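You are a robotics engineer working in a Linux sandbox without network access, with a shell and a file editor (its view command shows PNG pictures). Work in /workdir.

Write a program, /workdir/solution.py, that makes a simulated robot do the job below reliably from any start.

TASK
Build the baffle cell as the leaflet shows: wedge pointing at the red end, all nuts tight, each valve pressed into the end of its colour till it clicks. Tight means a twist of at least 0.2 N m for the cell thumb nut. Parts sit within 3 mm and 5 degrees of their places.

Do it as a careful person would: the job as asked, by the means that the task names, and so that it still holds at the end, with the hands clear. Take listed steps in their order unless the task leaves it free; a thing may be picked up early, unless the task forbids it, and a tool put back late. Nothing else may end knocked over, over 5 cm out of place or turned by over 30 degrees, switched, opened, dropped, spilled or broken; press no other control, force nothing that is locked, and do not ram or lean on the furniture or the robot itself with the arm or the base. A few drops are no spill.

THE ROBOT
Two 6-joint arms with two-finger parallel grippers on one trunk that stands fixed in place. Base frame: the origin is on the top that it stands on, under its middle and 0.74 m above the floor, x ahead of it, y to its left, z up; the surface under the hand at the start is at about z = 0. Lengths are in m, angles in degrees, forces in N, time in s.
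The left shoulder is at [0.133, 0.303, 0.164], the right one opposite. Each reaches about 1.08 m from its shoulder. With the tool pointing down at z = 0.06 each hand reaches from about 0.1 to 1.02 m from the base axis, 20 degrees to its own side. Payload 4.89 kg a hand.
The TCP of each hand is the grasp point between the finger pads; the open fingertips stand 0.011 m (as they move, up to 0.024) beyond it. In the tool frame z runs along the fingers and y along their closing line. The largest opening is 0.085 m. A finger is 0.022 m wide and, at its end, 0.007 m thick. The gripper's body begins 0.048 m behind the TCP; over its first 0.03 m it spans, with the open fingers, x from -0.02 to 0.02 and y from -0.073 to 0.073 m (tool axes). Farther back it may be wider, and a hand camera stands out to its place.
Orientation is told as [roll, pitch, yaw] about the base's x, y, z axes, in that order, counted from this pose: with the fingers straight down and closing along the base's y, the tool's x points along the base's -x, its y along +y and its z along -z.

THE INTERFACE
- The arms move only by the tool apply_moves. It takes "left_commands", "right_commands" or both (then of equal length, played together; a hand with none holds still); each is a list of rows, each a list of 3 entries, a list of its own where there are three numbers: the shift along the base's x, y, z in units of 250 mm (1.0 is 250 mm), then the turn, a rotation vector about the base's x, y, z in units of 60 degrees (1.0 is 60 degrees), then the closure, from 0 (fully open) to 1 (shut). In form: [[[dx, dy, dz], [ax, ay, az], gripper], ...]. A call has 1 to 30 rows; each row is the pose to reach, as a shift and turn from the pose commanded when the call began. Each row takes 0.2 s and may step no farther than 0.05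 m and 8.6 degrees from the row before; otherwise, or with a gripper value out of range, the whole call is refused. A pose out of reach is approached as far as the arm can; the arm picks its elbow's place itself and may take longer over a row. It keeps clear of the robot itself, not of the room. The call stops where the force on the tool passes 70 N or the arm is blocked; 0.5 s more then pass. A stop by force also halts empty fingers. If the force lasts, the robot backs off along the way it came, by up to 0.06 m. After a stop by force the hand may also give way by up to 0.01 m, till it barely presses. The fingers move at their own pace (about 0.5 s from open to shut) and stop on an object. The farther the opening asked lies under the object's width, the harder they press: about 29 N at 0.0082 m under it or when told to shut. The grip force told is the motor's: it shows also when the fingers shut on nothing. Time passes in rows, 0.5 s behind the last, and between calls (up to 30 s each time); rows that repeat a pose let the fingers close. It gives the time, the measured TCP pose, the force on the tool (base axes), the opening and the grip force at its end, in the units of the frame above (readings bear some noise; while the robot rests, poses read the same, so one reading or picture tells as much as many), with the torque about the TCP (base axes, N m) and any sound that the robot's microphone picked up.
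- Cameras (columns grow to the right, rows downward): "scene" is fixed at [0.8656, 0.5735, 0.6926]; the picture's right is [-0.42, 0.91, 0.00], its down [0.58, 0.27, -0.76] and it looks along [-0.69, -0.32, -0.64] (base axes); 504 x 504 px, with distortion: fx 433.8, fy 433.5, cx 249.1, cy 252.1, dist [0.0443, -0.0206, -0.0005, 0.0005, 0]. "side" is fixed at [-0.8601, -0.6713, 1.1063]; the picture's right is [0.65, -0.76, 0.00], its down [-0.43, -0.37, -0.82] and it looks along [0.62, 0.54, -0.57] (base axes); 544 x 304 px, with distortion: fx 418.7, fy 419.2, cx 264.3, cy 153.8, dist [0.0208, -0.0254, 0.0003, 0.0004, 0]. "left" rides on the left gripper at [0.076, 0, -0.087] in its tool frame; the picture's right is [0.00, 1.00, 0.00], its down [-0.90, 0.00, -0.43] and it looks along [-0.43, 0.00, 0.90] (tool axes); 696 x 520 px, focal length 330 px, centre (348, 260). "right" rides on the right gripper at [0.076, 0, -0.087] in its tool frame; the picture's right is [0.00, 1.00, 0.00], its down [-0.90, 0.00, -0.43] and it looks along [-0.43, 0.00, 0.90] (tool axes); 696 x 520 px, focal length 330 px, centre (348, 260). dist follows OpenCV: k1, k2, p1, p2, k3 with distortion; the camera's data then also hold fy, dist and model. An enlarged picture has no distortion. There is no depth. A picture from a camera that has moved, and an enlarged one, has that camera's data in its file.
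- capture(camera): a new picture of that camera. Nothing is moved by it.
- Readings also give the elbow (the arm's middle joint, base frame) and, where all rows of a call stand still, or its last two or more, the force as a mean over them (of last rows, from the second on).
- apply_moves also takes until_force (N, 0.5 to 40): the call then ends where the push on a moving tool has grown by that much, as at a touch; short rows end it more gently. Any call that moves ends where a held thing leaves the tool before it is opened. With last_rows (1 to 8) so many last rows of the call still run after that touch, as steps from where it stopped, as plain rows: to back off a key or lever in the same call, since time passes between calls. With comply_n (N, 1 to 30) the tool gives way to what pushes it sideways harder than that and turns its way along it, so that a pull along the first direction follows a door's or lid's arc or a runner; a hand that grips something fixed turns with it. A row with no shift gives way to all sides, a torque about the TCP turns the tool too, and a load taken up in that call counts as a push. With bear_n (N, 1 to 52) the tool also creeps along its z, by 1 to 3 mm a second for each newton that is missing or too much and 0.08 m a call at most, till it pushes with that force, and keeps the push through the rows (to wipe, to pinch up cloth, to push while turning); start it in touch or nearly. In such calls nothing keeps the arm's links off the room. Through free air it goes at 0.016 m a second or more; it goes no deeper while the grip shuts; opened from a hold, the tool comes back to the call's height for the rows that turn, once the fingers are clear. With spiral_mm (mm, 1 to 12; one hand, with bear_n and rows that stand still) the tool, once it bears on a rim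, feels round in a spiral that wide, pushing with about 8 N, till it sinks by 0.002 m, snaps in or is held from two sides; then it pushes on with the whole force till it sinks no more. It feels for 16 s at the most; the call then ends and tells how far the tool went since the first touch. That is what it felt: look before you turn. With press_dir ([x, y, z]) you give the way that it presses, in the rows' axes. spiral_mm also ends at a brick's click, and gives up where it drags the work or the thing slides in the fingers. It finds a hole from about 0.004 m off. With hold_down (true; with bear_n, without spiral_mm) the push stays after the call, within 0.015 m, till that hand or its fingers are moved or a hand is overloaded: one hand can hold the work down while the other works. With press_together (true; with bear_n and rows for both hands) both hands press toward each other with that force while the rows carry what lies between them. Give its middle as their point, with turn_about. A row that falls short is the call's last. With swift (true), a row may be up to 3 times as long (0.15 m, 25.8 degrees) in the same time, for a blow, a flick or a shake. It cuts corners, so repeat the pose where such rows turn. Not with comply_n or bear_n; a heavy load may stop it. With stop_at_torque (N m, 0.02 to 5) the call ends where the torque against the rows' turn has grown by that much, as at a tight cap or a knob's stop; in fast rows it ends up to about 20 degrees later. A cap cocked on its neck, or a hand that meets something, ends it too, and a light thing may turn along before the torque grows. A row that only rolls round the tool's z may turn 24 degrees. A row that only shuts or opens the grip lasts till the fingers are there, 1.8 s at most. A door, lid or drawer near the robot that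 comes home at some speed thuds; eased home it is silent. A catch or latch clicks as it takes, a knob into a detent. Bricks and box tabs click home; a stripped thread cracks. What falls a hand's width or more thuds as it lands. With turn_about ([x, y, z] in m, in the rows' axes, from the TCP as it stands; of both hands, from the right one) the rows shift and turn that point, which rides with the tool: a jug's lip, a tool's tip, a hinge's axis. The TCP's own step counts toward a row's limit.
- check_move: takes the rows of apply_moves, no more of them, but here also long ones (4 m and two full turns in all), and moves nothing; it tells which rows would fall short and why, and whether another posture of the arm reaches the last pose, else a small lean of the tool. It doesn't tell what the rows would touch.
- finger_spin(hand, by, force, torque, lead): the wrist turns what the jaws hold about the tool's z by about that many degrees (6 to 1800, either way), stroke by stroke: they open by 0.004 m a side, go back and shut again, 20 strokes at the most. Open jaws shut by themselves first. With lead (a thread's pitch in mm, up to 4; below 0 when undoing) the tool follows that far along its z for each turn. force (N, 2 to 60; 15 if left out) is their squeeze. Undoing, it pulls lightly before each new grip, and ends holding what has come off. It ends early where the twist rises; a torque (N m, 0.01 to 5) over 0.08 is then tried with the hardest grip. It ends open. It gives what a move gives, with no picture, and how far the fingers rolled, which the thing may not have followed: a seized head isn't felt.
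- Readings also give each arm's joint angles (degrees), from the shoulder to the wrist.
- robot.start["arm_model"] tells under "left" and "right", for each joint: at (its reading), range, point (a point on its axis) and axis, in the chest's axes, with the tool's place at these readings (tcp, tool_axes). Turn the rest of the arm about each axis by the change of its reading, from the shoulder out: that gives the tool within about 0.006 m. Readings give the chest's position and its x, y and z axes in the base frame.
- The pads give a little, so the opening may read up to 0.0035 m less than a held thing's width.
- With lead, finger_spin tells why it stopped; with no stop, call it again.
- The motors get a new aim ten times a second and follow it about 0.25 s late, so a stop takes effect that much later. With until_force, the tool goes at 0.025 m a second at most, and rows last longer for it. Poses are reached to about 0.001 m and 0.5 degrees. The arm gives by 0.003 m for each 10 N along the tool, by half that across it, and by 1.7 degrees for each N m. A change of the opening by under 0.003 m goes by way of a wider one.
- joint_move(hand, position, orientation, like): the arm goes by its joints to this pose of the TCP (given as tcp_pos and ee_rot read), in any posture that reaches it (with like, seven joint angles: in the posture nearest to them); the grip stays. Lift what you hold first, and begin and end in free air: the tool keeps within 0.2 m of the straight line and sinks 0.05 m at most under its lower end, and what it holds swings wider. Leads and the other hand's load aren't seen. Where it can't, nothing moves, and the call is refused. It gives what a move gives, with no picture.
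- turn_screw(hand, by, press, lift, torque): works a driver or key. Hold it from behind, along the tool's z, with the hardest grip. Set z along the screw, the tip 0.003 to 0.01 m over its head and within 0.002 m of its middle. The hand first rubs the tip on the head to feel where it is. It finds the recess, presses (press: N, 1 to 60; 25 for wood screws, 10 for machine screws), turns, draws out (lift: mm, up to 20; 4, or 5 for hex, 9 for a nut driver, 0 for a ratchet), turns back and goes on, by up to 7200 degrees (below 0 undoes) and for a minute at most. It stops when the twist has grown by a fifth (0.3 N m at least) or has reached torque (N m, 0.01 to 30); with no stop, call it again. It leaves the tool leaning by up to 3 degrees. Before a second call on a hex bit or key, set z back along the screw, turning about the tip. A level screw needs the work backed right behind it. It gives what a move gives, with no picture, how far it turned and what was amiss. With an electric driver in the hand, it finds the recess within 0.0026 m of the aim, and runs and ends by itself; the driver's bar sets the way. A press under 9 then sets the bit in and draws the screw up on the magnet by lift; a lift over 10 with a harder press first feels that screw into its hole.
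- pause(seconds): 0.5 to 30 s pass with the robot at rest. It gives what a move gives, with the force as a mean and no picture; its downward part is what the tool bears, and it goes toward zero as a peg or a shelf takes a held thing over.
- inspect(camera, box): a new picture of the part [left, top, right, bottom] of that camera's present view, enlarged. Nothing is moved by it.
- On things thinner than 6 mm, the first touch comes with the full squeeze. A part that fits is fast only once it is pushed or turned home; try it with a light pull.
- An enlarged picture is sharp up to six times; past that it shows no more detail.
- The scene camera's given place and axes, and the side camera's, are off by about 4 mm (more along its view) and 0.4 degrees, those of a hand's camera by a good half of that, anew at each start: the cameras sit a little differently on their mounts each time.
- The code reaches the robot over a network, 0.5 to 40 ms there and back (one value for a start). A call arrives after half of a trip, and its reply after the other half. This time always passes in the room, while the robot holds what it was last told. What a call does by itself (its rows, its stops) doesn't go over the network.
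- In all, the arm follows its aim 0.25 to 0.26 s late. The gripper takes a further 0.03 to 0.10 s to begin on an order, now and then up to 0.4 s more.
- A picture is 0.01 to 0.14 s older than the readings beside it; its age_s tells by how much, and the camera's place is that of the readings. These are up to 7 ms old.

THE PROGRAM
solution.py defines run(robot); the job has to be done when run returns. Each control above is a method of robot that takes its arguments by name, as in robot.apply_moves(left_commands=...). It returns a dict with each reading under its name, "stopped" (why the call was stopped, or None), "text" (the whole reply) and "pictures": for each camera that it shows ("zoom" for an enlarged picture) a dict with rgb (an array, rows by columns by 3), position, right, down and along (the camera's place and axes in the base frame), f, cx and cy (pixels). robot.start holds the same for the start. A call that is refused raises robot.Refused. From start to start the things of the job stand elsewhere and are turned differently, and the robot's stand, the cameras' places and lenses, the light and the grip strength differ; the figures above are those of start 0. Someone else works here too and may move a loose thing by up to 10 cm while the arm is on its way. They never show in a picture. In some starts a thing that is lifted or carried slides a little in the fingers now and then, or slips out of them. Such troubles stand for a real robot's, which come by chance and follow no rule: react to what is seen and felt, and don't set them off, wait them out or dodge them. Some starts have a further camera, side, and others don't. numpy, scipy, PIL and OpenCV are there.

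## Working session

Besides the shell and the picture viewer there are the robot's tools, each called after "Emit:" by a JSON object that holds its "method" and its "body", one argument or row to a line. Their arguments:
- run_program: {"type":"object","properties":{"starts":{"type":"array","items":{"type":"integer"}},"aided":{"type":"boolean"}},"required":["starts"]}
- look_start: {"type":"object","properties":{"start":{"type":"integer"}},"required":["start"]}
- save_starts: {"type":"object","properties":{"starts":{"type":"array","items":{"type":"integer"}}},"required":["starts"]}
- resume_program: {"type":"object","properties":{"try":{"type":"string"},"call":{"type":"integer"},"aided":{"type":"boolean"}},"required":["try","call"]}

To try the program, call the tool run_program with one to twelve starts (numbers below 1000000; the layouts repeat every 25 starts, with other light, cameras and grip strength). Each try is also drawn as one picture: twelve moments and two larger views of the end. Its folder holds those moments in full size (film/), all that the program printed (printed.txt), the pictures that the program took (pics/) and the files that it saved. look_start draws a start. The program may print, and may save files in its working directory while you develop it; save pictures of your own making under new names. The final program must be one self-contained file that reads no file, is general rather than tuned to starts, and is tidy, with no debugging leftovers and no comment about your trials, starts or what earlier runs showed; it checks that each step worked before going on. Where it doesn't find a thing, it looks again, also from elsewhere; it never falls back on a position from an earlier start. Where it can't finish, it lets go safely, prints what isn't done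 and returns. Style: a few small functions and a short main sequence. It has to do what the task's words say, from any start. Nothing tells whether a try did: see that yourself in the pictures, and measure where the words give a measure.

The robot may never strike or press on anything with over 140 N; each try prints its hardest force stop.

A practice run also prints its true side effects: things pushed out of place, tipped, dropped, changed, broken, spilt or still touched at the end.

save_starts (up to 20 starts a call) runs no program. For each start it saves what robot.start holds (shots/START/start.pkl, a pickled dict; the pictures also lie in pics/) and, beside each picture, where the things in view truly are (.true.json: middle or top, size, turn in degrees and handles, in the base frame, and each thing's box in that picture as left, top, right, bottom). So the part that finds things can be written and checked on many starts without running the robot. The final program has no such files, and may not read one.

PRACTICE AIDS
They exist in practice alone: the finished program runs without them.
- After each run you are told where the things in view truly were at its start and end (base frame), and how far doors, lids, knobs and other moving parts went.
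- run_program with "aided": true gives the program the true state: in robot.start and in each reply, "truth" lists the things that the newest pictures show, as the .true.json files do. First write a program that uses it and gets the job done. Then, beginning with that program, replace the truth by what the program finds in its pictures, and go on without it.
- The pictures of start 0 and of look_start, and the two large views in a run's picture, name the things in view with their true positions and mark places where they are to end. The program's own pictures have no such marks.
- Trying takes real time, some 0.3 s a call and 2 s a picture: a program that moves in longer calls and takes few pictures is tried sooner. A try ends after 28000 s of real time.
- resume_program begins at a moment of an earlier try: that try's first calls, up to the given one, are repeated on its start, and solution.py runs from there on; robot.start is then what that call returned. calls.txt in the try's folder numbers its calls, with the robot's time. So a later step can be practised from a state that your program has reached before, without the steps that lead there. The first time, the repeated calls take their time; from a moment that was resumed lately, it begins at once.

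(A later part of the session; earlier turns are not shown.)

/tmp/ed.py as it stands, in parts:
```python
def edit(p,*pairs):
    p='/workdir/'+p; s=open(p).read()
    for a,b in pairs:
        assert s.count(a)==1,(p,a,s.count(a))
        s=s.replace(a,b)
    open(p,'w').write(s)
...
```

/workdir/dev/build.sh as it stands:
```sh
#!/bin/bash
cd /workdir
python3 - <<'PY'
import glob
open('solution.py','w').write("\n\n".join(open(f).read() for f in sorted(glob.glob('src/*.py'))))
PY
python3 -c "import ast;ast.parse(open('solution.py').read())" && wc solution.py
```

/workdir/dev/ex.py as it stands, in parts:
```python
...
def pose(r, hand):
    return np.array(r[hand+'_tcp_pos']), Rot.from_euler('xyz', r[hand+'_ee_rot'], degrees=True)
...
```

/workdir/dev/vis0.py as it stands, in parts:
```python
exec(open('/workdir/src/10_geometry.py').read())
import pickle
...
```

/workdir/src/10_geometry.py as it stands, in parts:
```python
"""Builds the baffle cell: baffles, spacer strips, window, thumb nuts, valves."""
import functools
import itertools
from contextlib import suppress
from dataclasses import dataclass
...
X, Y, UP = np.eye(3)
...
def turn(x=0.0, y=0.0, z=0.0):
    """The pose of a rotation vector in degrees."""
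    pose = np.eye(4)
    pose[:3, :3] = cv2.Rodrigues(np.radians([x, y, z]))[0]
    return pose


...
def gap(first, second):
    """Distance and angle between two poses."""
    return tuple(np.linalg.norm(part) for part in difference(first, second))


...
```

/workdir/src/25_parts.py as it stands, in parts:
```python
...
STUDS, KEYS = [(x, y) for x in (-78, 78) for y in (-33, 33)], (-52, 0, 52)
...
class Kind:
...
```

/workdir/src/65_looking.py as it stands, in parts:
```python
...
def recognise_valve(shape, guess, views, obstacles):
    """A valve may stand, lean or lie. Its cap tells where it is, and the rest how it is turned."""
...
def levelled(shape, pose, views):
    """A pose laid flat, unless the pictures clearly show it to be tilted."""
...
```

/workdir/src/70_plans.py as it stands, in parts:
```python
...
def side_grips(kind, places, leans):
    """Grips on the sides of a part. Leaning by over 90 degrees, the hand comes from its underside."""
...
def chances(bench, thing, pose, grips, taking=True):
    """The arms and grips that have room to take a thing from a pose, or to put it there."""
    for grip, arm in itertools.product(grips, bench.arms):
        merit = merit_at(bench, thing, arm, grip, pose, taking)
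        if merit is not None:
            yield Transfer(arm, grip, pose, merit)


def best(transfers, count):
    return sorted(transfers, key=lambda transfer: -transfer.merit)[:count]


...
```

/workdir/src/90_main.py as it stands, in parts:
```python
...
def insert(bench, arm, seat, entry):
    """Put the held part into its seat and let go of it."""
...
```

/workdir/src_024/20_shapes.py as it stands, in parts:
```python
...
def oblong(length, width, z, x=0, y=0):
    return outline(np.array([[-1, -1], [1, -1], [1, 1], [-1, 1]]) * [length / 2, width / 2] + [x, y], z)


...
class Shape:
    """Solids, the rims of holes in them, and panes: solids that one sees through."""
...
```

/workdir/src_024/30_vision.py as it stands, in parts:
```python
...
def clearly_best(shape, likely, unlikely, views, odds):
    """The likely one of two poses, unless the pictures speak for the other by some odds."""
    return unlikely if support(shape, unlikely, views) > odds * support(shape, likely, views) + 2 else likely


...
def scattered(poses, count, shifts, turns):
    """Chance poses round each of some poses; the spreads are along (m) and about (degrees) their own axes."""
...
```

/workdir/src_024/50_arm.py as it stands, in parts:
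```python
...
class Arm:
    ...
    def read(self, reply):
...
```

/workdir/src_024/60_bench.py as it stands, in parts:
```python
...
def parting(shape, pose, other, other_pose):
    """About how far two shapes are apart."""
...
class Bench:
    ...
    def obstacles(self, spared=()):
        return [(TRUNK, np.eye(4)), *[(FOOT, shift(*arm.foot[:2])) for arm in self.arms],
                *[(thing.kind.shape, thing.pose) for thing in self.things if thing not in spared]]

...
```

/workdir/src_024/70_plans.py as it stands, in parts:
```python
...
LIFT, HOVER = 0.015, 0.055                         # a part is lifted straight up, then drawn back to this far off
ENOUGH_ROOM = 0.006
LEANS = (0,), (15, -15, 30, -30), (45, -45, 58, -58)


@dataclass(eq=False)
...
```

```bash
cd /workdir && bash dev/build.sh && awk 'length>120{print FILENAME":"FNR": "length": "$0}' src/*.py | cut -c1-170; python3 -m pyflakes solution.py 2>&1 | head; python3 - <<'E'
import re,ast
s=open('/workdir/solution.py').read(); t=ast.parse(s)
names=set()
for n in ast.walk(t):
    if isinstance(n,(ast.FunctionDef,ast.ClassDef)): names.add(n.name)
for n in t.body:
    if isinstance(n,ast.Assign):
        for x in ast.walk(n.targets[0]):
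            if isinstance(x,ast.Name): names.add(x.id)
print('unused',[n for n in names if len(re.findall(r'\b'+n+r'\b',s))<2])
top=[n.name for n in t.body if isinstance(n,(ast.FunctionDef,ast.ClassDef))]; print('dups',[n for n in set(top) if top.count(n)>1])
E
cat src/70_plans.py | sed -n '1,75p'
```

```text
 1672  9994 79783 solution.py
src/25_parts.py:64: 121:     [Rim(circle(21.8, 29.5), "light"), *[Rim(circle(8.8, 12.5, x, y), "dark") for x, y in STUDS]], [box(198, 88, 0, 4)]),
src/25_parts.py:76: 121: LOGBOOK = Kind("logbook", Shape([box(215, 165, 0, 14, tone="edge")]), [("red", oblong(210, 145, 14))], range(-20, 21, 4))
src/30_vision.py:210: 122:     poses = np.vstack([scattered([guess @ middle], 7000, spread, (turns or 0.035 * leverage) * axes) for axes in (UP, 1)])
src/60_bench.py:128: 124:         return [obstacle for obstacle in self.obstacles([thing]) if parting(thing.kind.shape, thing.pose, *obstacle) < 0.08]
src/65_looking.py:121: 122:         return clearly_best(shape, near, levelled(shape, recognise_valve(shape, near, views, obstacles), views), views, 1)
src/70_plans.py:56: 125:     sides = [((x, 0, height), turn(z=angle)[:3, 1], width) for x, angle, width in kind.grips + kind.end_grips if angle < 180]
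src/70_plans.py:71: 121:     return any(gap(pose @ tips, snag @ tips)[0] < 0.012 and abs(pose[:3, 1] @ snag[:3, 1]) > 0.9 for snag in bench.snags)
src/70_plans.py:146: 122:         onward = onward or best((chance for goal in goals[:2] for chance in chances(bench, thing, goal, grips, False)), 8)
src/70_plans.py:168: 121:     usual = [side_grips(kind, kind.grips + kind.end_grips, leans) for leans in (LEANS if slant < 120 else [(135, -135)])]
python3.13: No module named pyflakes
unused ['run']
dups []
# ---------------------------------------------------------------- choosing a hand and a grip

PLAY, TIGHT_PLAY = 0.012, 0.005                    # how much wider than a part the fingers come to it
LIFT, HOVER = 0.015, 0.055                         # a part is lifted straight up, then drawn back to this far off
ENOUGH_ROOM, PUSH_GAP = 0.006, 0.017
LEANS = (0,), (15, -15, 30, -30), (45, -45, 58, -58)


@dataclass(eq=False)
class Grip:
    pose: np.ndarray          # the tool's pose in the thing's frame
    width: float
    effort: float
    play: float = PLAY


@dataclass(eq=False)
class Transfer:
    """One way to take a thing to a goal."""
    arm: Arm
    grip: Grip
    goal: np.ndarray
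    merit: float


def raised(pose, height):
    """A tool pose moved upward along the faces of the finger pads."""
    closing = pose[:3, 1]
    return moved(pose, height * unit(UP - closing[2] * closing))


def drawn_back(pose):
    return raised(pose, LIFT) @ shift(z=LIFT - HOVER)


def leaning(tips, width, lean):
    """The tool's pose with its fingertips at a pose whose z points back along the fingers, leant about its y."""
    return tips @ turn(y=lean) @ DOWN @ shift(z=-fingertip_reach(width))


def side_grips(kind, places, leans):
    """Grips on the sides of a part. Leaning by over 90 degrees, the hand comes from its underside."""
    def tips(lean):
        if abs(lean) > 90:
            return shift(-4 * np.sign(lean) * MM, 0, kind.shape.corners[:, 2].max() - 10 * MM)
        return shift(z=max(kind.tips, 2 + 11 * np.sin(np.radians(abs(lean)))) * MM)

    return [Grip(leaning(shift(x * MM) @ turn(z=angle) @ tips(lean), width * MM, lean), width * MM,
                 abs(lean) / 12 + abs(x) / 60) for (x, angle, width), lean in itertools.product(places, leans)]


def pinches(bench, thing, play):
    """The best few grips from above on a thing as it lies, wherever two of its faces stand about upright."""
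    kind, up, grips = thing.kind, thing.pose[2, :3], []
    height = kind.shape.solids[0].corners[:, 2].mean() / MM
    sides = [((x, 0, height), turn(z=angle)[:3, 1], width) for x, angle, width in kind.grips + kind.end_grips if angle < 180]
    places = [place for place in [*sides, *kind.pinches] if abs(place[1] @ up) < 0.5]
    for (middle, axis, width), side in itertools.product(places, (1, -1)):
        frame, back = shift(*np.multiply(middle, MM)), unit(up - (axis @ up) * axis)
        frame[:3, :3] = np.c_[np.cross(side * axis, back), side * axis, back]
        for lean, aside, depth in itertools.product((0, 25, -25), (0, 5, -5), (6, 2, -2)):
            effort = 8 * abs(axis @ up) + abs(lean) / 6 + (abs(aside) - depth) / 2 + abs(width - 22) / 6
            tips = frame @ shift(aside * MM, 0, -depth * MM)
            grips.append(Grip(leaning(tips, width * MM, lean), width * MM, effort, play))
    return [chance.grip for chance in best(chances(bench, thing, thing.pose, grips), 8)]


def snagged(bench, pose):
    """Whether the fingers have met something on their way down to a pose like this one."""
    tips = shift(z=fingertip_reach(0))
    return any(gap(pose @ tips, snag @ tips)[0] < 0.012 and abs(pose[:3, 1] @ snag[:3, 1]) > 0.9 for snag in bench.snags)


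def merit_at(bench, thing, arm, grip, pose, taking):
    """How well an arm stands to take a thing from a pose, or to put it there; None if it has no room."""
```

```bash
cd /workdir && cat > /tmp/e4.py <<'E'
import sys; sys.path.insert(0,'/tmp')
from ed import *
edit('src/25_parts.py',('''for x, y in STUDS]], [box(198, 88, 0, 4)]),''','''for x, y in STUDS]],
    [box(198, 88, 0, 4)]),'''),
('''LOGBOOK = Kind("logbook", Shape([box(215, 165, 0, 14, tone="edge")]), [("red", oblong(210, 145, 14))], range(-20, 21, 4))''',
'''LOGBOOK = Kind("logbook", Shape([box(215, 165, 0, 14, tone="edge")]),
               [("red", oblong(210, 145, 14))], range(-20, 21, 4))'''))
edit('src/30_vision.py',('''    poses = np.vstack([scattered([guess @ middle], 7000, spread, (turns or 0.035 * leverage) * axes) for axes in (UP, 1)])
''','''    turns = turns or 0.035 * leverage
    poses = np.vstack([scattered([guess @ middle], 7000, spread, turns * axes) for axes in (UP, 1)])
'''))
edit('src/60_bench.py',('''        return [obstacle for obstacle in self.obstacles([thing]) if parting(thing.kind.shape, thing.pose, *obstacle) < 0.08]''',
'''        return [other for other in self.obstacles([thing]) if parting(thing.kind.shape, thing.pose, *other) < 0.08]'''))
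edit('src/65_looking.py',('''        return clearly_best(shape, near, levelled(shape, recognise_valve(shape, near, views, obstacles), views), views, 1)
''','''        found = levelled(shape, recognise_valve(shape, near, views, obstacles), views)
        return clearly_best(shape, near, found, views, 1)
'''))
edit('src/70_plans.py',('''    sides = [((x, 0, height), turn(z=angle)[:3, 1], width) for x, angle, width in kind.grips + kind.end_grips if angle < 180]
''','''    sides = [((x, 0, height), turn(z=angle)[:3, 1], width)
             for x, angle, width in kind.grips + kind.end_grips if angle < 180]
'''),
('''    return any(gap(pose @ tips, snag @ tips)[0] < 0.012 and abs(pose[:3, 1] @ snag[:3, 1]) > 0.9 for snag in bench.snags)
''','''    return any(gap(pose @ tips, snag @ tips)[0] < 0.012 and abs(pose[:3, 1] @ snag[:3, 1]) > 0.9
               for snag in bench.snags)
'''),
('''        onward = onward or best((chance for goal in goals[:2] for chance in chances(bench, thing, goal, grips, False)), 8)
''','''        placings = (chance for goal in goals[:2] for chance in chances(bench, thing, goal, grips, taking=False))
        onward = onward or best(placings, 8)
'''),
('''    usual = [side_grips(kind, kind.grips + kind.end_grips, leans) for leans in (LEANS if slant < 120 else [(135, -135)])]
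''','''    lean_sets = LEANS if slant < 120 else [(135, -135)]
    usual = [side_grips(kind, kind.grips + kind.end_grips, leans) for leans in lean_sets]
'''),
('''def best(transfers, count):
    return sorted(transfers, key=''','''def best(found, count):
    return sorted(found, key='''),
('''ENOUGH_ROOM, PUSH_GAP = 0.006, 0.017
LEANS = (0,), (15, -15, 30, -30), (45, -45, 58, -58)
''','''ENOUGH_ROOM = 0.006
PUSH_GAP = 0.017                                   # from the middle of the shut fingertips to a thing before a push
LEANS = (0,), (15, -15, 30, -30), (45, -45, 58, -58)
'''),
('''class Grip:
    pose: np.ndarray ''','''class Grip:
    """One way to hold a thing."""
    pose: np.ndarray '''))
edit('src/10_geometry.py',('"""Builds the baffle cell: baffles, spacer strips, window, thumb nuts, valves."""',
'''"""Builds the baffle cell: baffles, spacer strips, window, thumb nuts, valves.

The hand cameras find everything, by fitting the parts' shapes to their pictures. The main sequence is at the end.
"""'''))
E
python3 /tmp/e4.py && bash dev/build.sh && awk 'length>120' solution.py | wc -l && cd dev && (timeout 100 python3 t22.py 8 23 1 > /tmp/a.txt 2>&1 & timeout 100 python3 t23.py 201 206 213 > /tmp/b.txt 2>&1; wait); cat /tmp/a.txt /tmp/b.txt; cd .. && cp -r src src_027 && cp solution.py sol_027.py
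```

```text
 1685 10048 80162 solution.py
0
8 Dl l r r30 l15 l l l l l l l 22
23 l l30 l r Dr l l l l l l l 18
1 r r r l30 l30 l15 l r r r r r15 25
201 spacer strip [-25 -94  11] 90 El 17
206 thumb nut [199 -43  14] 180 Fr45 10
213 bar baffle [-101  -67    9] 90 Er 7
```

```bash
cd /workdir; wc -l solution.py; cmp solution.py sol_027.py && echo same; python -c "import ast;ast.parse(open('solution.py').read());print('ok')"; ls
```

```text
1685 solution.py
same
ok
dev
pics
runs
shots
sol_027.py
solution.py
src
src_020
src_022
src_024
src_024pre
src_027
start0
```

Emit:
{"method": "run_program", "body": {
  "starts": [300,301,302,303,304]
}}

```text
start 300: the program ran to its end; ended at 2251 s after 1006 calls; force stops 0; side effects: none; picture: runs/027_start300/film.png
truly, at the start (base frame, m): baffle cell base middle [0.309, 0.298, 0.026], turned -91.0 degrees; yellow wedge baffle middle [0.088, 0.097, 0.005], turned 162.0 degrees; green diamond baffle middle [0.128, 0.189, 0.005], turned 12.0 degrees; orange bar baffle middle [0.03, 0.122, 0.005], turned 52.0 degrees; black spacer strip middle [0.194, 0.406, 0.005], turned -97.0 degrees; black spacer strip middle [0.203, 0.574, 0.005], turned 11.0 degrees; clear cell window middle [0.411, 0.589, 0.015], turned -82.0 degrees; cell thumb nut middle [0.189, 0.165, 0.008], turned -82.0 degrees; cell thumb nut middle [0.369, 0.124, 0.008], turned -74.0 degrees; cell thumb nut middle [0.182, -0.085, 0.008], turned 137.0 degrees; cell thumb nut middle [0.25, 0.014, 0.008], turned -106.0 degrees; red cell valve middle [0.419, 0.259, 0.029], turned -87.0 degrees; blue cell valve middle [0.424, 0.404, 0.037], turned -92.0 degrees; fitting stand middle [0.418, 0.374, 0.01], turned -92.0 degrees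; leaflet middle [0.601, 0.201, 0.133], turned -95.0 degrees; baffle logbook middle [0.595, 0.68, 0.007], turned -86.0 degrees
truly, at the end (base frame, m): baffle cell base middle [0.306, 0.297, 0.026], turned -91.0 degrees; yellow wedge baffle middle [0.307, 0.351, 0.018], turned -92.0 degrees; green diamond baffle middle [0.306, 0.297, 0.018], turned 89.0 degrees; orange bar baffle middle [0.305, 0.245, 0.018], turned 89.0 degrees; black spacer strip middle [0.339, 0.296, 0.018], turned -91.0 degrees; black spacer strip middle [0.272, 0.298, 0.018], turned -91.0 degrees; clear cell window middle [0.305, 0.297, 0.038], turned -91.0 degrees; cell thumb nut middle [0.274, 0.375, 0.042], turned -121.0 degrees; cell thumb nut middle [0.337, 0.218, 0.042], turned -91.0 degrees; cell thumb nut middle [0.271, 0.219, 0.042], turned 134.0 degrees; cell thumb nut middle [0.34, 0.374, 0.042], turned -108.0 degrees; red cell valve middle [0.313, 0.417, 0.052], turned -90.0 degrees; blue cell valve middle [0.308, 0.177, 0.052], turned -92.0 degrees
Setback: the fingers met something beside the spacer strip.
Setback: the thumb nut is not where it was.
The baffle cell is built.

start 301: the program ran to its end; ended at 2491 s after 940 calls; force stops 0; side effects: none; picture: runs/027_start301/film.png
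truly, at the start (base frame, m): baffle cell base middle [0.237, 0.294, 0.026], turned 89.0 degrees; yellow wedge baffle middle [0.372, -0.057, 0.005], turned -162.0 degrees; green diamond baffle middle [0.215, 0.107, 0.005], turned 164.0 degrees; orange bar baffle middle [0.257, 0.018, 0.005], turned -61.0 degrees; black spacer strip middle [0.118, 0.616, 0.005], turned -91.0 degrees; black spacer strip middle [0.251, 0.569, 0.005], turned -70.0 degrees; clear cell window middle [0.371, 0.612, 0.015], turned -90.0 degrees; cell thumb nut middle [0.434, 0.305, 0.008], turned 176.0 degrees; cell thumb nut middle [0.477, 0.123, 0.008], turned -41.0 degrees; cell thumb nut middle [0.168, 0.047, 0.008], turned 24.0 degrees; cell thumb nut middle [0.275, 0.094, 0.008], turned -107.0 degrees; red cell valve middle [0.364, 0.299, 0.029], turned -86.0 degrees; blue cell valve middle [0.443, 0.324, 0.013], turned 46.0 degrees; baffle logbook middle [0.595, 0.68, 0.007], turned -86.0 degrees; leaflet middle [0.616, 0.31, 0.133], turned -89.0 degrees
truly, at the end (base frame, m): baffle cell base middle [0.231, 0.294, 0.026], turned 88.0 degrees; yellow wedge baffle middle [0.229, 0.24, 0.018], turned 88.0 degrees; green diamond baffle middle [0.231, 0.294, 0.018], turned 87.0 degrees; orange bar baffle middle [0.233, 0.346, 0.018], turned -92.0 degrees; black spacer strip middle [0.265, 0.292, 0.018], turned 88.0 degrees; black spacer strip middle [0.199, 0.295, 0.018], turned 88.0 degrees; clear cell window middle [0.231, 0.294, 0.038], turned -92.0 degrees; cell thumb nut middle [0.201, 0.373, 0.042], turned -177.0 degrees; cell thumb nut middle [0.267, 0.371, 0.042], turned -40.0 degrees; cell thumb nut middle [0.195, 0.217, 0.042], turned 17.0 degrees; cell thumb nut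 middle [0.261, 0.215, 0.042], turned -108.0 degrees; red cell valve middle [0.222, 0.174, 0.052], turned 88.0 degrees; blue cell valve middle [0.231, 0.414, 0.052], turned 88.0 degrees
Setback: a thumb nut is not tight.
Setback: the thumb nut is not where it was.
The baffle cell is built.

start 302: the program ran to its end; ended at 2005 s after 834 calls; force stops 0; side effects: none; picture: runs/027_start302/film.png
truly, at the start (base frame, m): baffle cell base middle [0.194, 0.164, 0.026], turned -174.0 degrees; yellow wedge baffle middle [0.373, -0.065, 0.005], turned 30.0 degrees; green diamond baffle middle [0.133, 0.017, 0.005], turned -159.0 degrees; orange bar baffle middle [0.305, -0.146, 0.005], turned -45.0 degrees; black spacer strip middle [0.235, 0.491, 0.005], turned 83.0 degrees; black spacer strip middle [0.313, 0.503, 0.005], turned 88.0 degrees; clear cell window middle [0.407, 0.483, 0.015], turned -81.0 degrees; cell thumb nut middle [0.251, 0.048, 0.008], turned -74.0 degrees; cell thumb nut middle [0.356, 0.063, 0.008], turned 61.0 degrees; cell thumb nut middle [0.288, -0.062, 0.008], turned 12.0 degrees; cell thumb nut middle [0.43, -0.08, 0.008], turned 37.0 degrees; red cell valve middle [0.433, 0.115, 0.029], turned 53.0 degrees; blue cell valve middle [0.424, 0.292, 0.037], turned -95.0 degrees; leaflet middle [0.591, 0.148, 0.133], turned -92.0 degrees; baffle logbook middle [0.595, 0.58, 0.007], turned -86.0 degrees; fitting stand middle [0.417, 0.263, 0.01], turned -95.0 degrees
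truly, at the end (base frame, m): baffle cell base middle [0.191, 0.165, 0.026], turned -175.0 degrees; yellow wedge baffle middle [0.245, 0.169, 0.018], turned -175.0 degrees; green diamond baffle middle [0.191, 0.164, 0.018], turned -175.0 degrees; orange bar baffle middle [0.139, 0.16, 0.018], turned 5.0 degrees; black spacer strip middle [0.193, 0.132, 0.018], turned 5.0 degrees; black spacer strip middle [0.189, 0.197, 0.018], turned 5.0 degrees; clear cell window middle [0.191, 0.165, 0.038], turned -175.0 degrees; cell thumb nut middle [0.266, 0.204, 0.042], turned -71.0 degrees; cell thumb nut middle [0.116, 0.125, 0.042], turned 19.0 degrees; cell thumb nut middle [0.271, 0.138, 0.042], turned -2.0 degrees; cell thumb nut middle [0.11, 0.191, 0.042], turned 70.0 degrees; red cell valve middle [0.311, 0.17, 0.052], turned -175.0 degrees; blue cell valve middle [0.072, 0.15, 0.052], turned -174.0 degrees
Setback: the wedge baffle is not where it was.
The baffle cell is built.

start 303: the program ran to its end; ended at 2327 s after 841 calls; force stops 0; side effects: none; picture: runs/027_start303/film.png
truly, at the start (base frame, m): baffle cell base middle [0.291, 0.094, 0.026], turned 103.0 degrees; yellow wedge baffle middle [0.101, -0.093, 0.005], turned 96.0 degrees; green diamond baffle middle [0.125, -0.01, 0.005], turned 114.0 degrees; orange bar baffle middle [0.156, -0.105, 0.005], turned -37.0 degrees; black spacer strip middle [0.094, 0.233, 0.005], turned -71.0 degrees; black spacer strip middle [0.218, 0.376, 0.005], turned -58.0 degrees; clear cell window middle [0.4, 0.401, 0.015], turned -81.0 degrees; cell thumb nut middle [0.399, -0.119, 0.008], turned 1.0 degrees; cell thumb nut middle [0.408, -0.001, 0.008], turned 74.0 degrees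; cell thumb nut middle [0.261, -0.162, 0.008], turned 43.0 degrees; cell thumb nut middle [0.286, -0.289, 0.008], turned -160.0 degrees; red cell valve middle [0.416, 0.234, 0.029], turned 5.0 degrees; blue cell valve middle [0.426, 0.131, 0.037], turned -93.0 degrees; leaflet middle [0.614, 0.165, 0.133], turned -88.0 degrees; fitting stand middle [0.42, 0.102, 0.01], turned -93.0 degrees; baffle logbook middle [0.595, 0.48, 0.007], turned -86.0 degrees
truly, at the end (base frame, m): baffle cell base middle [0.281, 0.096, 0.026], turned 104.0 degrees; yellow wedge baffle middle [0.294, 0.043, 0.018], turned 104.0 degrees; green diamond baffle middle [0.28, 0.095, 0.018], turned 105.0 degrees; orange bar baffle middle [0.267, 0.146, 0.018], turned -76.0 degrees; black spacer strip middle [0.249, 0.088, 0.018], turned 104.0 degrees; black spacer strip middle [0.313, 0.104, 0.018], turned 104.0 degrees; clear cell window middle [0.282, 0.095, 0.038], turned -76.0 degrees; cell thumb nut middle [0.229, 0.163, 0.042], turned 3.0 degrees; cell thumb nut middle [0.332, 0.028, 0.042], turned 46.0 degrees; cell thumb nut middle [0.268, 0.012, 0.042], turned 20.0 degrees; cell thumb nut middle [0.293, 0.179, 0.042], turned -145.0 degrees; red cell valve middle [0.306, -0.022, 0.052], turned 105.0 degrees; blue cell valve middle [0.246, 0.211, 0.052], turned 104.0 degrees
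Setback: the left arm stopped in row 7 (left hand): the held thing left the tool; the commanded pose is now the measured one.
The baffle cell is built.

start 304: the program ran to its end; ended at 1774 s after 766 calls; force stops 0; side effects: none; picture: runs/027_start304/film.png
truly, at the start (base frame, m): baffle cell base middle [0.264, 0.031, 0.026], turned -98.0 degrees; yellow wedge baffle middle [0.207, -0.317, 0.005], turned -104.0 degrees; green diamond baffle middle [0.143, -0.184, 0.005], turned -99.0 degrees; orange bar baffle middle [0.261, -0.247, 0.005], turned -18.0 degrees; black spacer strip middle [0.059, 0.197, 0.005], turned -117.0 degrees; black spacer strip middle [0.27, 0.309, 0.005], turned 95.0 degrees; clear cell window middle [0.392, 0.341, 0.015], turned 98.0 degrees; cell thumb nut middle [0.418, -0.126, 0.008], turned 73.0 degrees; cell thumb nut middle [0.347, -0.232, 0.008], turned -92.0 degrees; cell thumb nut middle [0.237, -0.4, 0.008], turned 86.0 degrees; cell thumb nut middle [0.506, -0.331, 0.008], turned 0.0 degrees; red cell valve middle [0.468, -0.046, 0.029], turned -180.0 degrees; blue cell valve middle [0.444, 0.174, 0.029], turned 84.0 degrees; leaflet middle [0.616, -0.027, 0.133], turned -89.0 degrees; fitting stand middle [0.425, 0.07, 0.01], turned -90.0 degrees; baffle logbook middle [0.595, 0.38, 0.007], turned -86.0 degrees
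truly, at the end (base frame, m): baffle cell base middle [0.259, 0.03, 0.026], turned -98.0 degrees; yellow wedge baffle middle [0.267, 0.084, 0.018], turned -98.0 degrees; green diamond baffle middle [0.259, 0.031, 0.018], turned -98.0 degrees; orange bar baffle middle [0.251, -0.021, 0.018], turned 81.0 degrees; black spacer strip middle [0.227, 0.035, 0.018], turned -98.0 degrees; black spacer strip middle [0.291, 0.025, 0.018], turned 82.0 degrees; clear cell window middle [0.259, 0.03, 0.038], turned 82.0 degrees; cell thumb nut middle [0.238, 0.112, 0.042], turned 79.0 degrees; cell thumb nut middle [0.28, -0.052, 0.042], turned -92.0 degrees; cell thumb nut middle [0.215, -0.042, 0.042], turned 89.0 degrees; cell thumb nut middle [0.303, 0.103, 0.042], turned 26.0 degrees; red cell valve middle [0.281, 0.148, 0.052], turned -99.0 degrees; blue cell valve middle [0.246, -0.089, 0.052], turned -98.0 degrees
The baffle cell is built.
```

```bash
cd /workdir; ls runs/027_start300 runs/027_start300/film; ls dev; for s in 300 301 302 303 304; do echo == $s; grep -ci -E "click" runs/027_start$s/calls.txt; tail -n 3 runs/027_start$s/calls.txt | cut -c1-200; done
```

```text
runs/027_start300:
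calls.txt
film
film.png
pics
printed.txt
solution.py

runs/027_start300/film:
00_0s.png
01_76s.png
02_119s.png
03_198s.png
04_321s.png
05_447s.png
06_695s.png
07_909s.png
08_1167s.png
09_1516s.png
10_1829s.png
11_2251s.png
__pycache__
a.png
around.sh
b.png
build.sh
c.png
cal3.pkl
ex.py
g1.py
g2.py
g3.py
geo.pkl
geo2.pkl
h.py
hand.pkl
keys.pkl
m_scene0.png
m_scene1.png
m_scene2.png
mont.py
sol_dev.py
sol_drag.py
sol_drop.py
sol_valve.py
sv
t1.py
t10.py
t11.py
t12.py
t13.py
t14.py
t15.py
t16.py
t17.py
t18.py
t19.py
t2.py
t20.py
t21.py
t22.py
t23.py
t24.py
t25.py
t26.py
t27.py
t28.py
t29.py
t3.py
t30.py
t31.py
t4.py
t5.py
t6.py
t7.py
t8.py
t9.py
tile.py
valve.pkl
vis.py
vis0.py
== 300
0
1004 2241.4 s check_move
1005 2247.1 s apply_moves
1006 2251.3 s apply_moves
== 301
0
938 2479.0 s check_move
939 2484.7 s apply_moves
940 2490.6 s apply_moves
== 302
0
832 1995.2 s check_move
833 2001.0 s apply_moves
834 2005.0 s apply_moves
== 303
0
839 2317.9 s check_move
840 2323.7 s apply_moves
841 2326.9 s apply_moves
== 304
0
764 1763.3 s check_move
765 1769.0 s apply_moves
766 1773.9 s apply_moves
```

View /workdir/runs/027_start303/film.png

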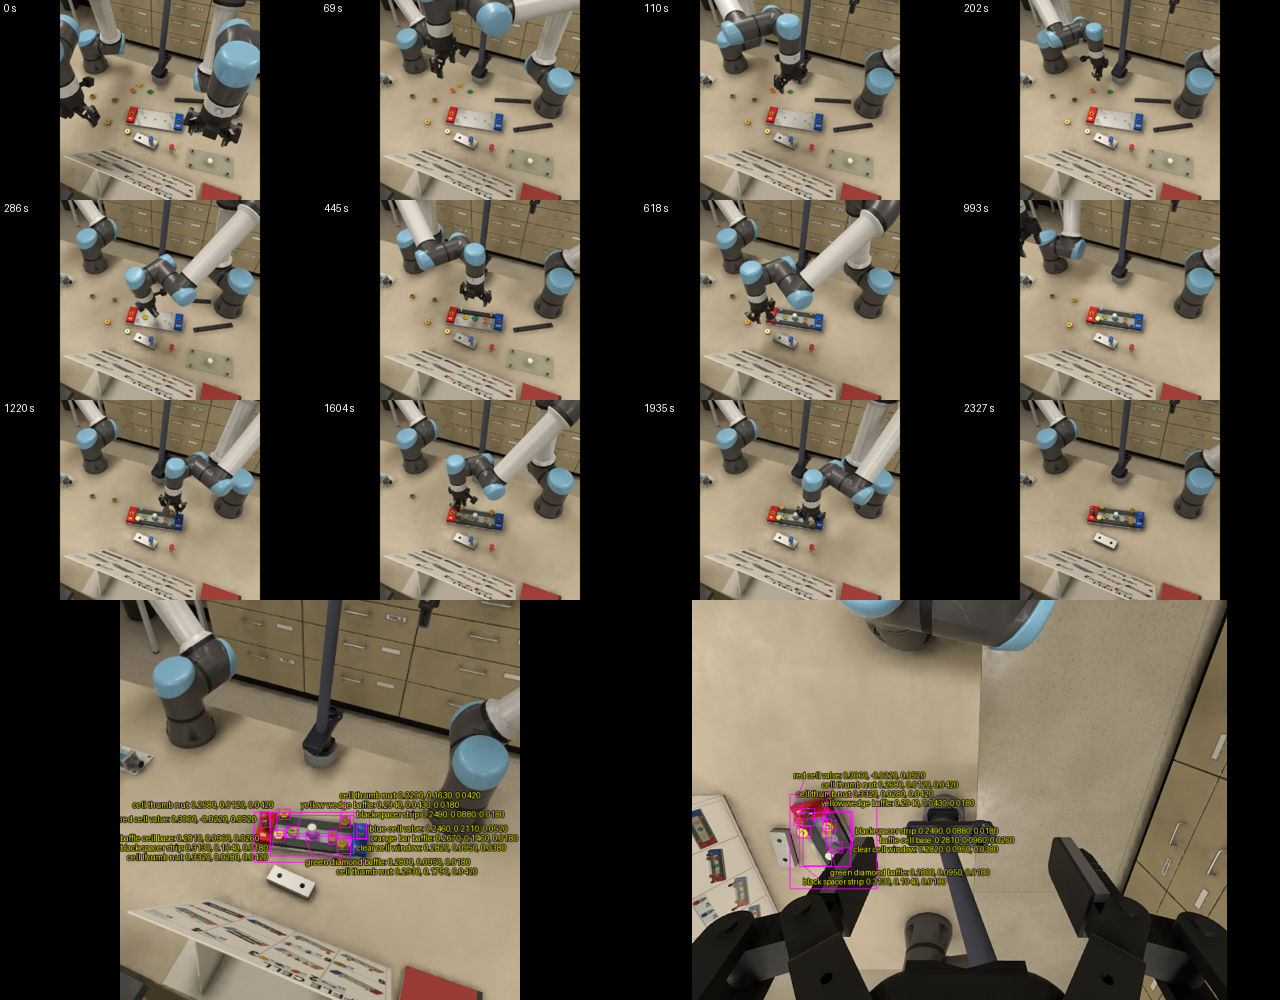

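Emit:
{"method": "run_program", "body": {
  "starts": [305,306,307,308,309]
}}

```text
start 305: the program ran to its end; ended at 2933 s after 1254 calls; force stops 0; side effects: none; picture: runs/028_start305/film.png
truly, at the start (base frame, m): baffle cell base middle [0.289, 0.315, 0.026], turned -86.0 degrees; yellow wedge baffle middle [0.232, -0.087, 0.005], turned 30.0 degrees; green diamond baffle middle [0.247, 0.047, 0.005], turned 61.0 degrees; orange bar baffle middle [0.127, 0.099, 0.005], turned 154.0 degrees; black spacer strip middle [0.14, 0.562, 0.005], turned 98.0 degrees; black spacer strip middle [0.267, 0.664, 0.005], turned -42.0 degrees; clear cell window middle [0.42, 0.594, 0.015], turned -86.0 degrees; cell thumb nut middle [0.215, 0.124, 0.008], turned -107.0 degrees; cell thumb nut middle [0.301, 0.034, 0.008], turned -107.0 degrees; cell thumb nut middle [0.304, -0.072, 0.008], turned -175.0 degrees; cell thumb nut middle [0.362, 0.044, 0.008], turned -135.0 degrees; red cell valve middle [0.417, 0.248, 0.029], turned 46.0 degrees; blue cell valve middle [0.388, 0.354, 0.029], turned -131.0 degrees; leaflet middle [0.602, 0.293, 0.133], turned -87.0 degrees; baffle logbook middle [0.595, 0.68, 0.007], turned -86.0 degrees; fitting stand middle [0.418, 0.35, 0.01], turned -90.0 degrees
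truly, at the end (base frame, m): baffle cell base middle [0.285, 0.314, 0.026], turned -86.0 degrees; yellow wedge baffle middle [0.282, 0.368, 0.018], turned -86.0 degrees; green diamond baffle middle [0.286, 0.313, 0.018], turned 94.0 degrees; orange bar baffle middle [0.289, 0.262, 0.018], turned 93.0 degrees; black spacer strip middle [0.317, 0.316, 0.018], turned 94.0 degrees; black spacer strip middle [0.251, 0.312, 0.018], turned -86.0 degrees; clear cell window middle [0.285, 0.314, 0.038], turned -86.0 degrees; cell thumb nut middle [0.247, 0.389, 0.042], turned -125.0 degrees; cell thumb nut middle [0.313, 0.394, 0.042], turned -113.0 degrees; cell thumb nut middle [0.257, 0.234, 0.042], turned 48.0 degrees; cell thumb nut middle [0.323, 0.238, 0.042], turned -148.0 degrees; red cell valve middle [0.282, 0.434, 0.052], turned -86.0 degrees; blue cell valve middle [0.298, 0.194, 0.052], turned -86.0 degrees
Setback: the spacer strip is not where it was.
Setback: the left arm stopped in row 7 (left hand): the held thing left the tool; the commanded pose is now the measured one.
Setback: the right arm stopped in row 7 (right hand): the held thing left the tool; the commanded pose is now the measured one.
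Setback: the thumb nut is not where it was.
Setback: the thumb nut is not where it was.
Setback: the left arm stopped in row 16 (left hand): the held thing left the tool; the commanded pose is now the measured one.
Setback: the thumb nut is not in the hand.
The baffle cell is built.

start 306: the program ran to its end; ended at 1812 s after 777 calls; force stops 0; side effects: none; picture: runs/028_start306/film.png
truly, at the start (base frame, m): baffle cell base middle [0.301, 0.103, 0.026], turned -91.0 degrees; yellow wedge baffle middle [0.317, -0.26, 0.005], turned -108.0 degrees; green diamond baffle middle [0.204, -0.013, 0.005], turned -169.0 degrees; orange bar baffle middle [0.275, -0.161, 0.005], turned -43.0 degrees; black spacer strip middle [0.099, 0.227, 0.005], turned 110.0 degrees; black spacer strip middle [0.281, 0.366, 0.005], turned -103.0 degrees; clear cell window middle [0.415, 0.37, 0.015], turned -88.0 degrees; cell thumb nut middle [0.225, -0.076, 0.008], turned -172.0 degrees; cell thumb nut middle [0.39, -0.103, 0.008], turned 40.0 degrees; cell thumb nut middle [0.293, -0.096, 0.008], turned 26.0 degrees; cell thumb nut middle [0.47, -0.102, 0.008], turned -86.0 degrees; red cell valve middle [0.462, -0.012, 0.029], turned 26.0 degrees; blue cell valve middle [0.376, 0.179, 0.011], turned 165.0 degrees; leaflet middle [0.605, 0.079, 0.133], turned -89.0 degrees; baffle logbook middle [0.595, 0.48, 0.007], turned -86.0 degrees; fitting stand middle [0.413, 0.16, 0.01], turned -90.0 degrees
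truly, at the end (base frame, m): baffle cell base middle [0.298, 0.102, 0.026], turned -91.0 degrees; yellow wedge baffle middle [0.299, 0.156, 0.018], turned -91.0 degrees; green diamond baffle middle [0.298, 0.102, 0.018], turned -90.0 degrees; orange bar baffle middle [0.298, 0.05, 0.018], turned -91.0 degrees; black spacer strip middle [0.266, 0.103, 0.018], turned 89.0 degrees; black spacer strip middle [0.331, 0.101, 0.018], turned -91.0 degrees; clear cell window middle [0.298, 0.102, 0.038], turned -91.0 degrees; cell thumb nut middle [0.266, 0.18, 0.042], turned -176.0 degrees; cell thumb nut middle [0.332, 0.179, 0.042], turned 52.0 degrees; cell thumb nut middle [0.33, 0.023, 0.042], turned 22.0 degrees; cell thumb nut middle [0.264, 0.024, 0.042], turned -92.0 degrees; red cell valve middle [0.304, 0.222, 0.052], turned -90.0 degrees; blue cell valve middle [0.301, -0.018, 0.052], turned -93.0 degrees
The baffle cell is built.

start 307: the program ran to its end; ended at 1762 s after 761 calls; force stops 0; side effects: none; picture: runs/028_start307/film.png
truly, at the start (base frame, m): baffle cell base middle [0.305, 0.118, 0.026], turned -89.0 degrees; yellow wedge baffle middle [0.114, -0.059, 0.005], turned 11.0 degrees; green diamond baffle middle [0.29, -0.06, 0.005], turned -16.0 degrees; orange bar baffle middle [0.169, -0.102, 0.005], turned 146.0 degrees; black spacer strip middle [0.136, 0.19, 0.005], turned -64.0 degrees; black spacer strip middle [0.278, 0.38, 0.005], turned -104.0 degrees; clear cell window middle [0.413, 0.4, 0.015], turned -86.0 degrees; cell thumb nut middle [0.297, -0.116, 0.008], turned -68.0 degrees; cell thumb nut middle [0.457, 0.027, 0.008], turned 91.0 degrees; cell thumb nut middle [0.375, -0.098,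 0.008], turned -79.0 degrees; cell thumb nut middle [0.3, -0.233, 0.008], turned -112.0 degrees; red cell valve middle [0.389, 0.082, 0.01], turned -31.0 degrees; blue cell valve middle [0.413, 0.241, 0.029], turned -135.0 degrees; leaflet middle [0.615, 0.091, 0.133], turned -91.0 degrees; baffle logbook middle [0.595, 0.48, 0.007], turned -86.0 degrees; fitting stand middle [0.419, 0.144, 0.01], turned -64.0 degrees
truly, at the end (base frame, m): baffle cell base middle [0.298, 0.119, 0.026], turned -88.0 degrees; yellow wedge baffle middle [0.297, 0.174, 0.018], turned -88.0 degrees; green diamond baffle middle [0.298, 0.119, 0.018], turned -89.0 degrees; orange bar baffle middle [0.3, 0.067, 0.018], turned -88.0 degrees; black spacer strip middle [0.331, 0.121, 0.018], turned -89.0 degrees; black spacer strip middle [0.266, 0.119, 0.018], turned -88.0 degrees; clear cell window middle [0.299, 0.12, 0.038], turned -89.0 degrees; cell thumb nut middle [0.329, 0.198, 0.042], turned -42.0 degrees; cell thumb nut middle [0.263, 0.196, 0.042], turned 87.0 degrees; cell thumb nut middle [0.333, 0.042, 0.042], turned -95.0 degrees; cell thumb nut middle [0.267, 0.04, 0.042], turned -119.0 degrees; red cell valve middle [0.299, 0.24, 0.052], turned -87.0 degrees; blue cell valve middle [0.306, -0.001, 0.052], turned -89.0 degrees
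The baffle cell is built.

start 308: the program ran to its end; ended at 1963 s after 824 calls; force stops 0; side effects: none; picture: runs/028_start308/film.png
truly, at the start (base frame, m): baffle cell base middle [0.316, 0.292, 0.026], turned -92.0 degrees; yellow wedge baffle middle [0.088, -0.01, 0.005], turned 124.0 degrees; green diamond baffle middle [0.193, 0.113, 0.005], turned -85.0 degrees; orange bar baffle middle [0.129, 0.168, 0.005], turned -129.0 degrees; black spacer strip middle [0.175, 0.415, 0.005], turned 95.0 degrees; black spacer strip middle [0.187, 0.623, 0.005], turned 30.0 degrees; clear cell window middle [0.398, 0.559, 0.015], turned -79.0 degrees; cell thumb nut middle [0.311, 0.046, 0.008], turned -126.0 degrees; cell thumb nut middle [0.404, 0.062, 0.008], turned -78.0 degrees; cell thumb nut middle [0.331, -0.065, 0.008], turned -101.0 degrees; cell thumb nut middle [0.438, 0.002, 0.008], turned -36.0 degrees; red cell valve middle [0.411, 0.267, 0.029], turned 162.0 degrees; blue cell valve middle [0.485, 0.394, 0.029], turned -2.0 degrees; baffle logbook middle [0.595, 0.68, 0.007], turned -86.0 degrees; leaflet middle [0.61, 0.315, 0.133], turned -90.0 degrees; fitting stand middle [0.425, 0.37, 0.01], turned -90.0 degrees
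truly, at the end (base frame, m): baffle cell base middle [0.306, 0.291, 0.026], turned -90.0 degrees; yellow wedge baffle middle [0.307, 0.346, 0.018], turned -90.0 degrees; green diamond baffle middle [0.307, 0.291, 0.018], turned -90.0 degrees; orange bar baffle middle [0.306, 0.239, 0.018], turned -90.0 degrees; black spacer strip middle [0.339, 0.291, 0.018], turned 90.0 degrees; black spacer strip middle [0.273, 0.292, 0.018], turned -91.0 degrees; clear cell window middle [0.306, 0.291, 0.038], turned -90.0 degrees; cell thumb nut middle [0.274, 0.369, 0.042], turned -73.0 degrees; cell thumb nut middle [0.339, 0.213, 0.042], turned -84.0 degrees; cell thumb nut middle [0.273, 0.213, 0.042], turned -91.0 degrees; cell thumb nut middle [0.34, 0.369, 0.042], turned -15.0 degrees; red cell valve middle [0.312, 0.411, 0.052], turned -91.0 degrees; blue cell valve middle [0.311, 0.171, 0.052], turned -91.0 degrees
The baffle cell is built.

start 309: the program ran to its end; ended at 1772 s after 760 calls; force stops 0; side effects: none; picture: runs/028_start309/film.png
truly, at the start (base frame, m): baffle cell base middle [0.216, 0.049, 0.026], turned -8.0 degrees; yellow wedge baffle middle [0.107, -0.206, 0.005], turned 68.0 degrees; green diamond baffle middle [0.267, -0.124, 0.005], turned -105.0 degrees; orange bar baffle middle [0.234, -0.18, 0.005], turned 139.0 degrees; black spacer strip middle [0.255, 0.411, 0.005], turned -90.0 degrees; black spacer strip middle [0.182, 0.253, 0.005], turned 94.0 degrees; clear cell window middle [0.333, 0.321, 0.015], turned -86.0 degrees; cell thumb nut middle [0.178, -0.055, 0.008], turned 165.0 degrees; cell thumb nut middle [0.335, -0.171, 0.008], turned -101.0 degrees; cell thumb nut middle [0.318,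 -0.292, 0.008], turned 4.0 degrees; cell thumb nut middle [0.469, -0.159, 0.008], turned 180.0 degrees; red cell valve middle [0.416, -0.011, 0.029], turned 167.0 degrees; blue cell valve middle [0.352, 0.15, 0.029], turned 67.0 degrees; leaflet middle [0.612, 0.094, 0.133], turned -90.0 degrees; fitting stand middle [0.425, 0.17, 0.01], turned -90.0 degrees; baffle logbook middle [0.595, 0.48, 0.007], turned -86.0 degrees
truly, at the end (base frame, m): baffle cell base middle [0.215, 0.043, 0.026], turned -9.0 degrees; yellow wedge baffle middle [0.162, 0.051, 0.018], turned -8.0 degrees; green diamond baffle middle [0.216, 0.044, 0.018], turned -8.0 degrees; orange bar baffle middle [0.267, 0.036, 0.018], turned 172.0 degrees; black spacer strip middle [0.21, 0.01, 0.018], turned -9.0 degrees; black spacer strip middle [0.22, 0.076, 0.018], turned 171.0 degrees; clear cell window middle [0.216, 0.044, 0.038], turned -8.0 degrees; cell thumb nut middle [0.133, 0.022, 0.042], turned 173.0 degrees; cell thumb nut middle [0.297, 0.064, 0.042], turned -79.0 degrees; cell thumb nut middle [0.287, -0.001, 0.042], turned 37.0 degrees; cell thumb nut middle [0.143, 0.088, 0.042], turned -148.0 degrees; red cell valve middle [0.097, 0.066, 0.052], turned -9.0 degrees; blue cell valve middle [0.334, 0.03, 0.052], turned -8.0 degrees
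The baffle cell is built.
```

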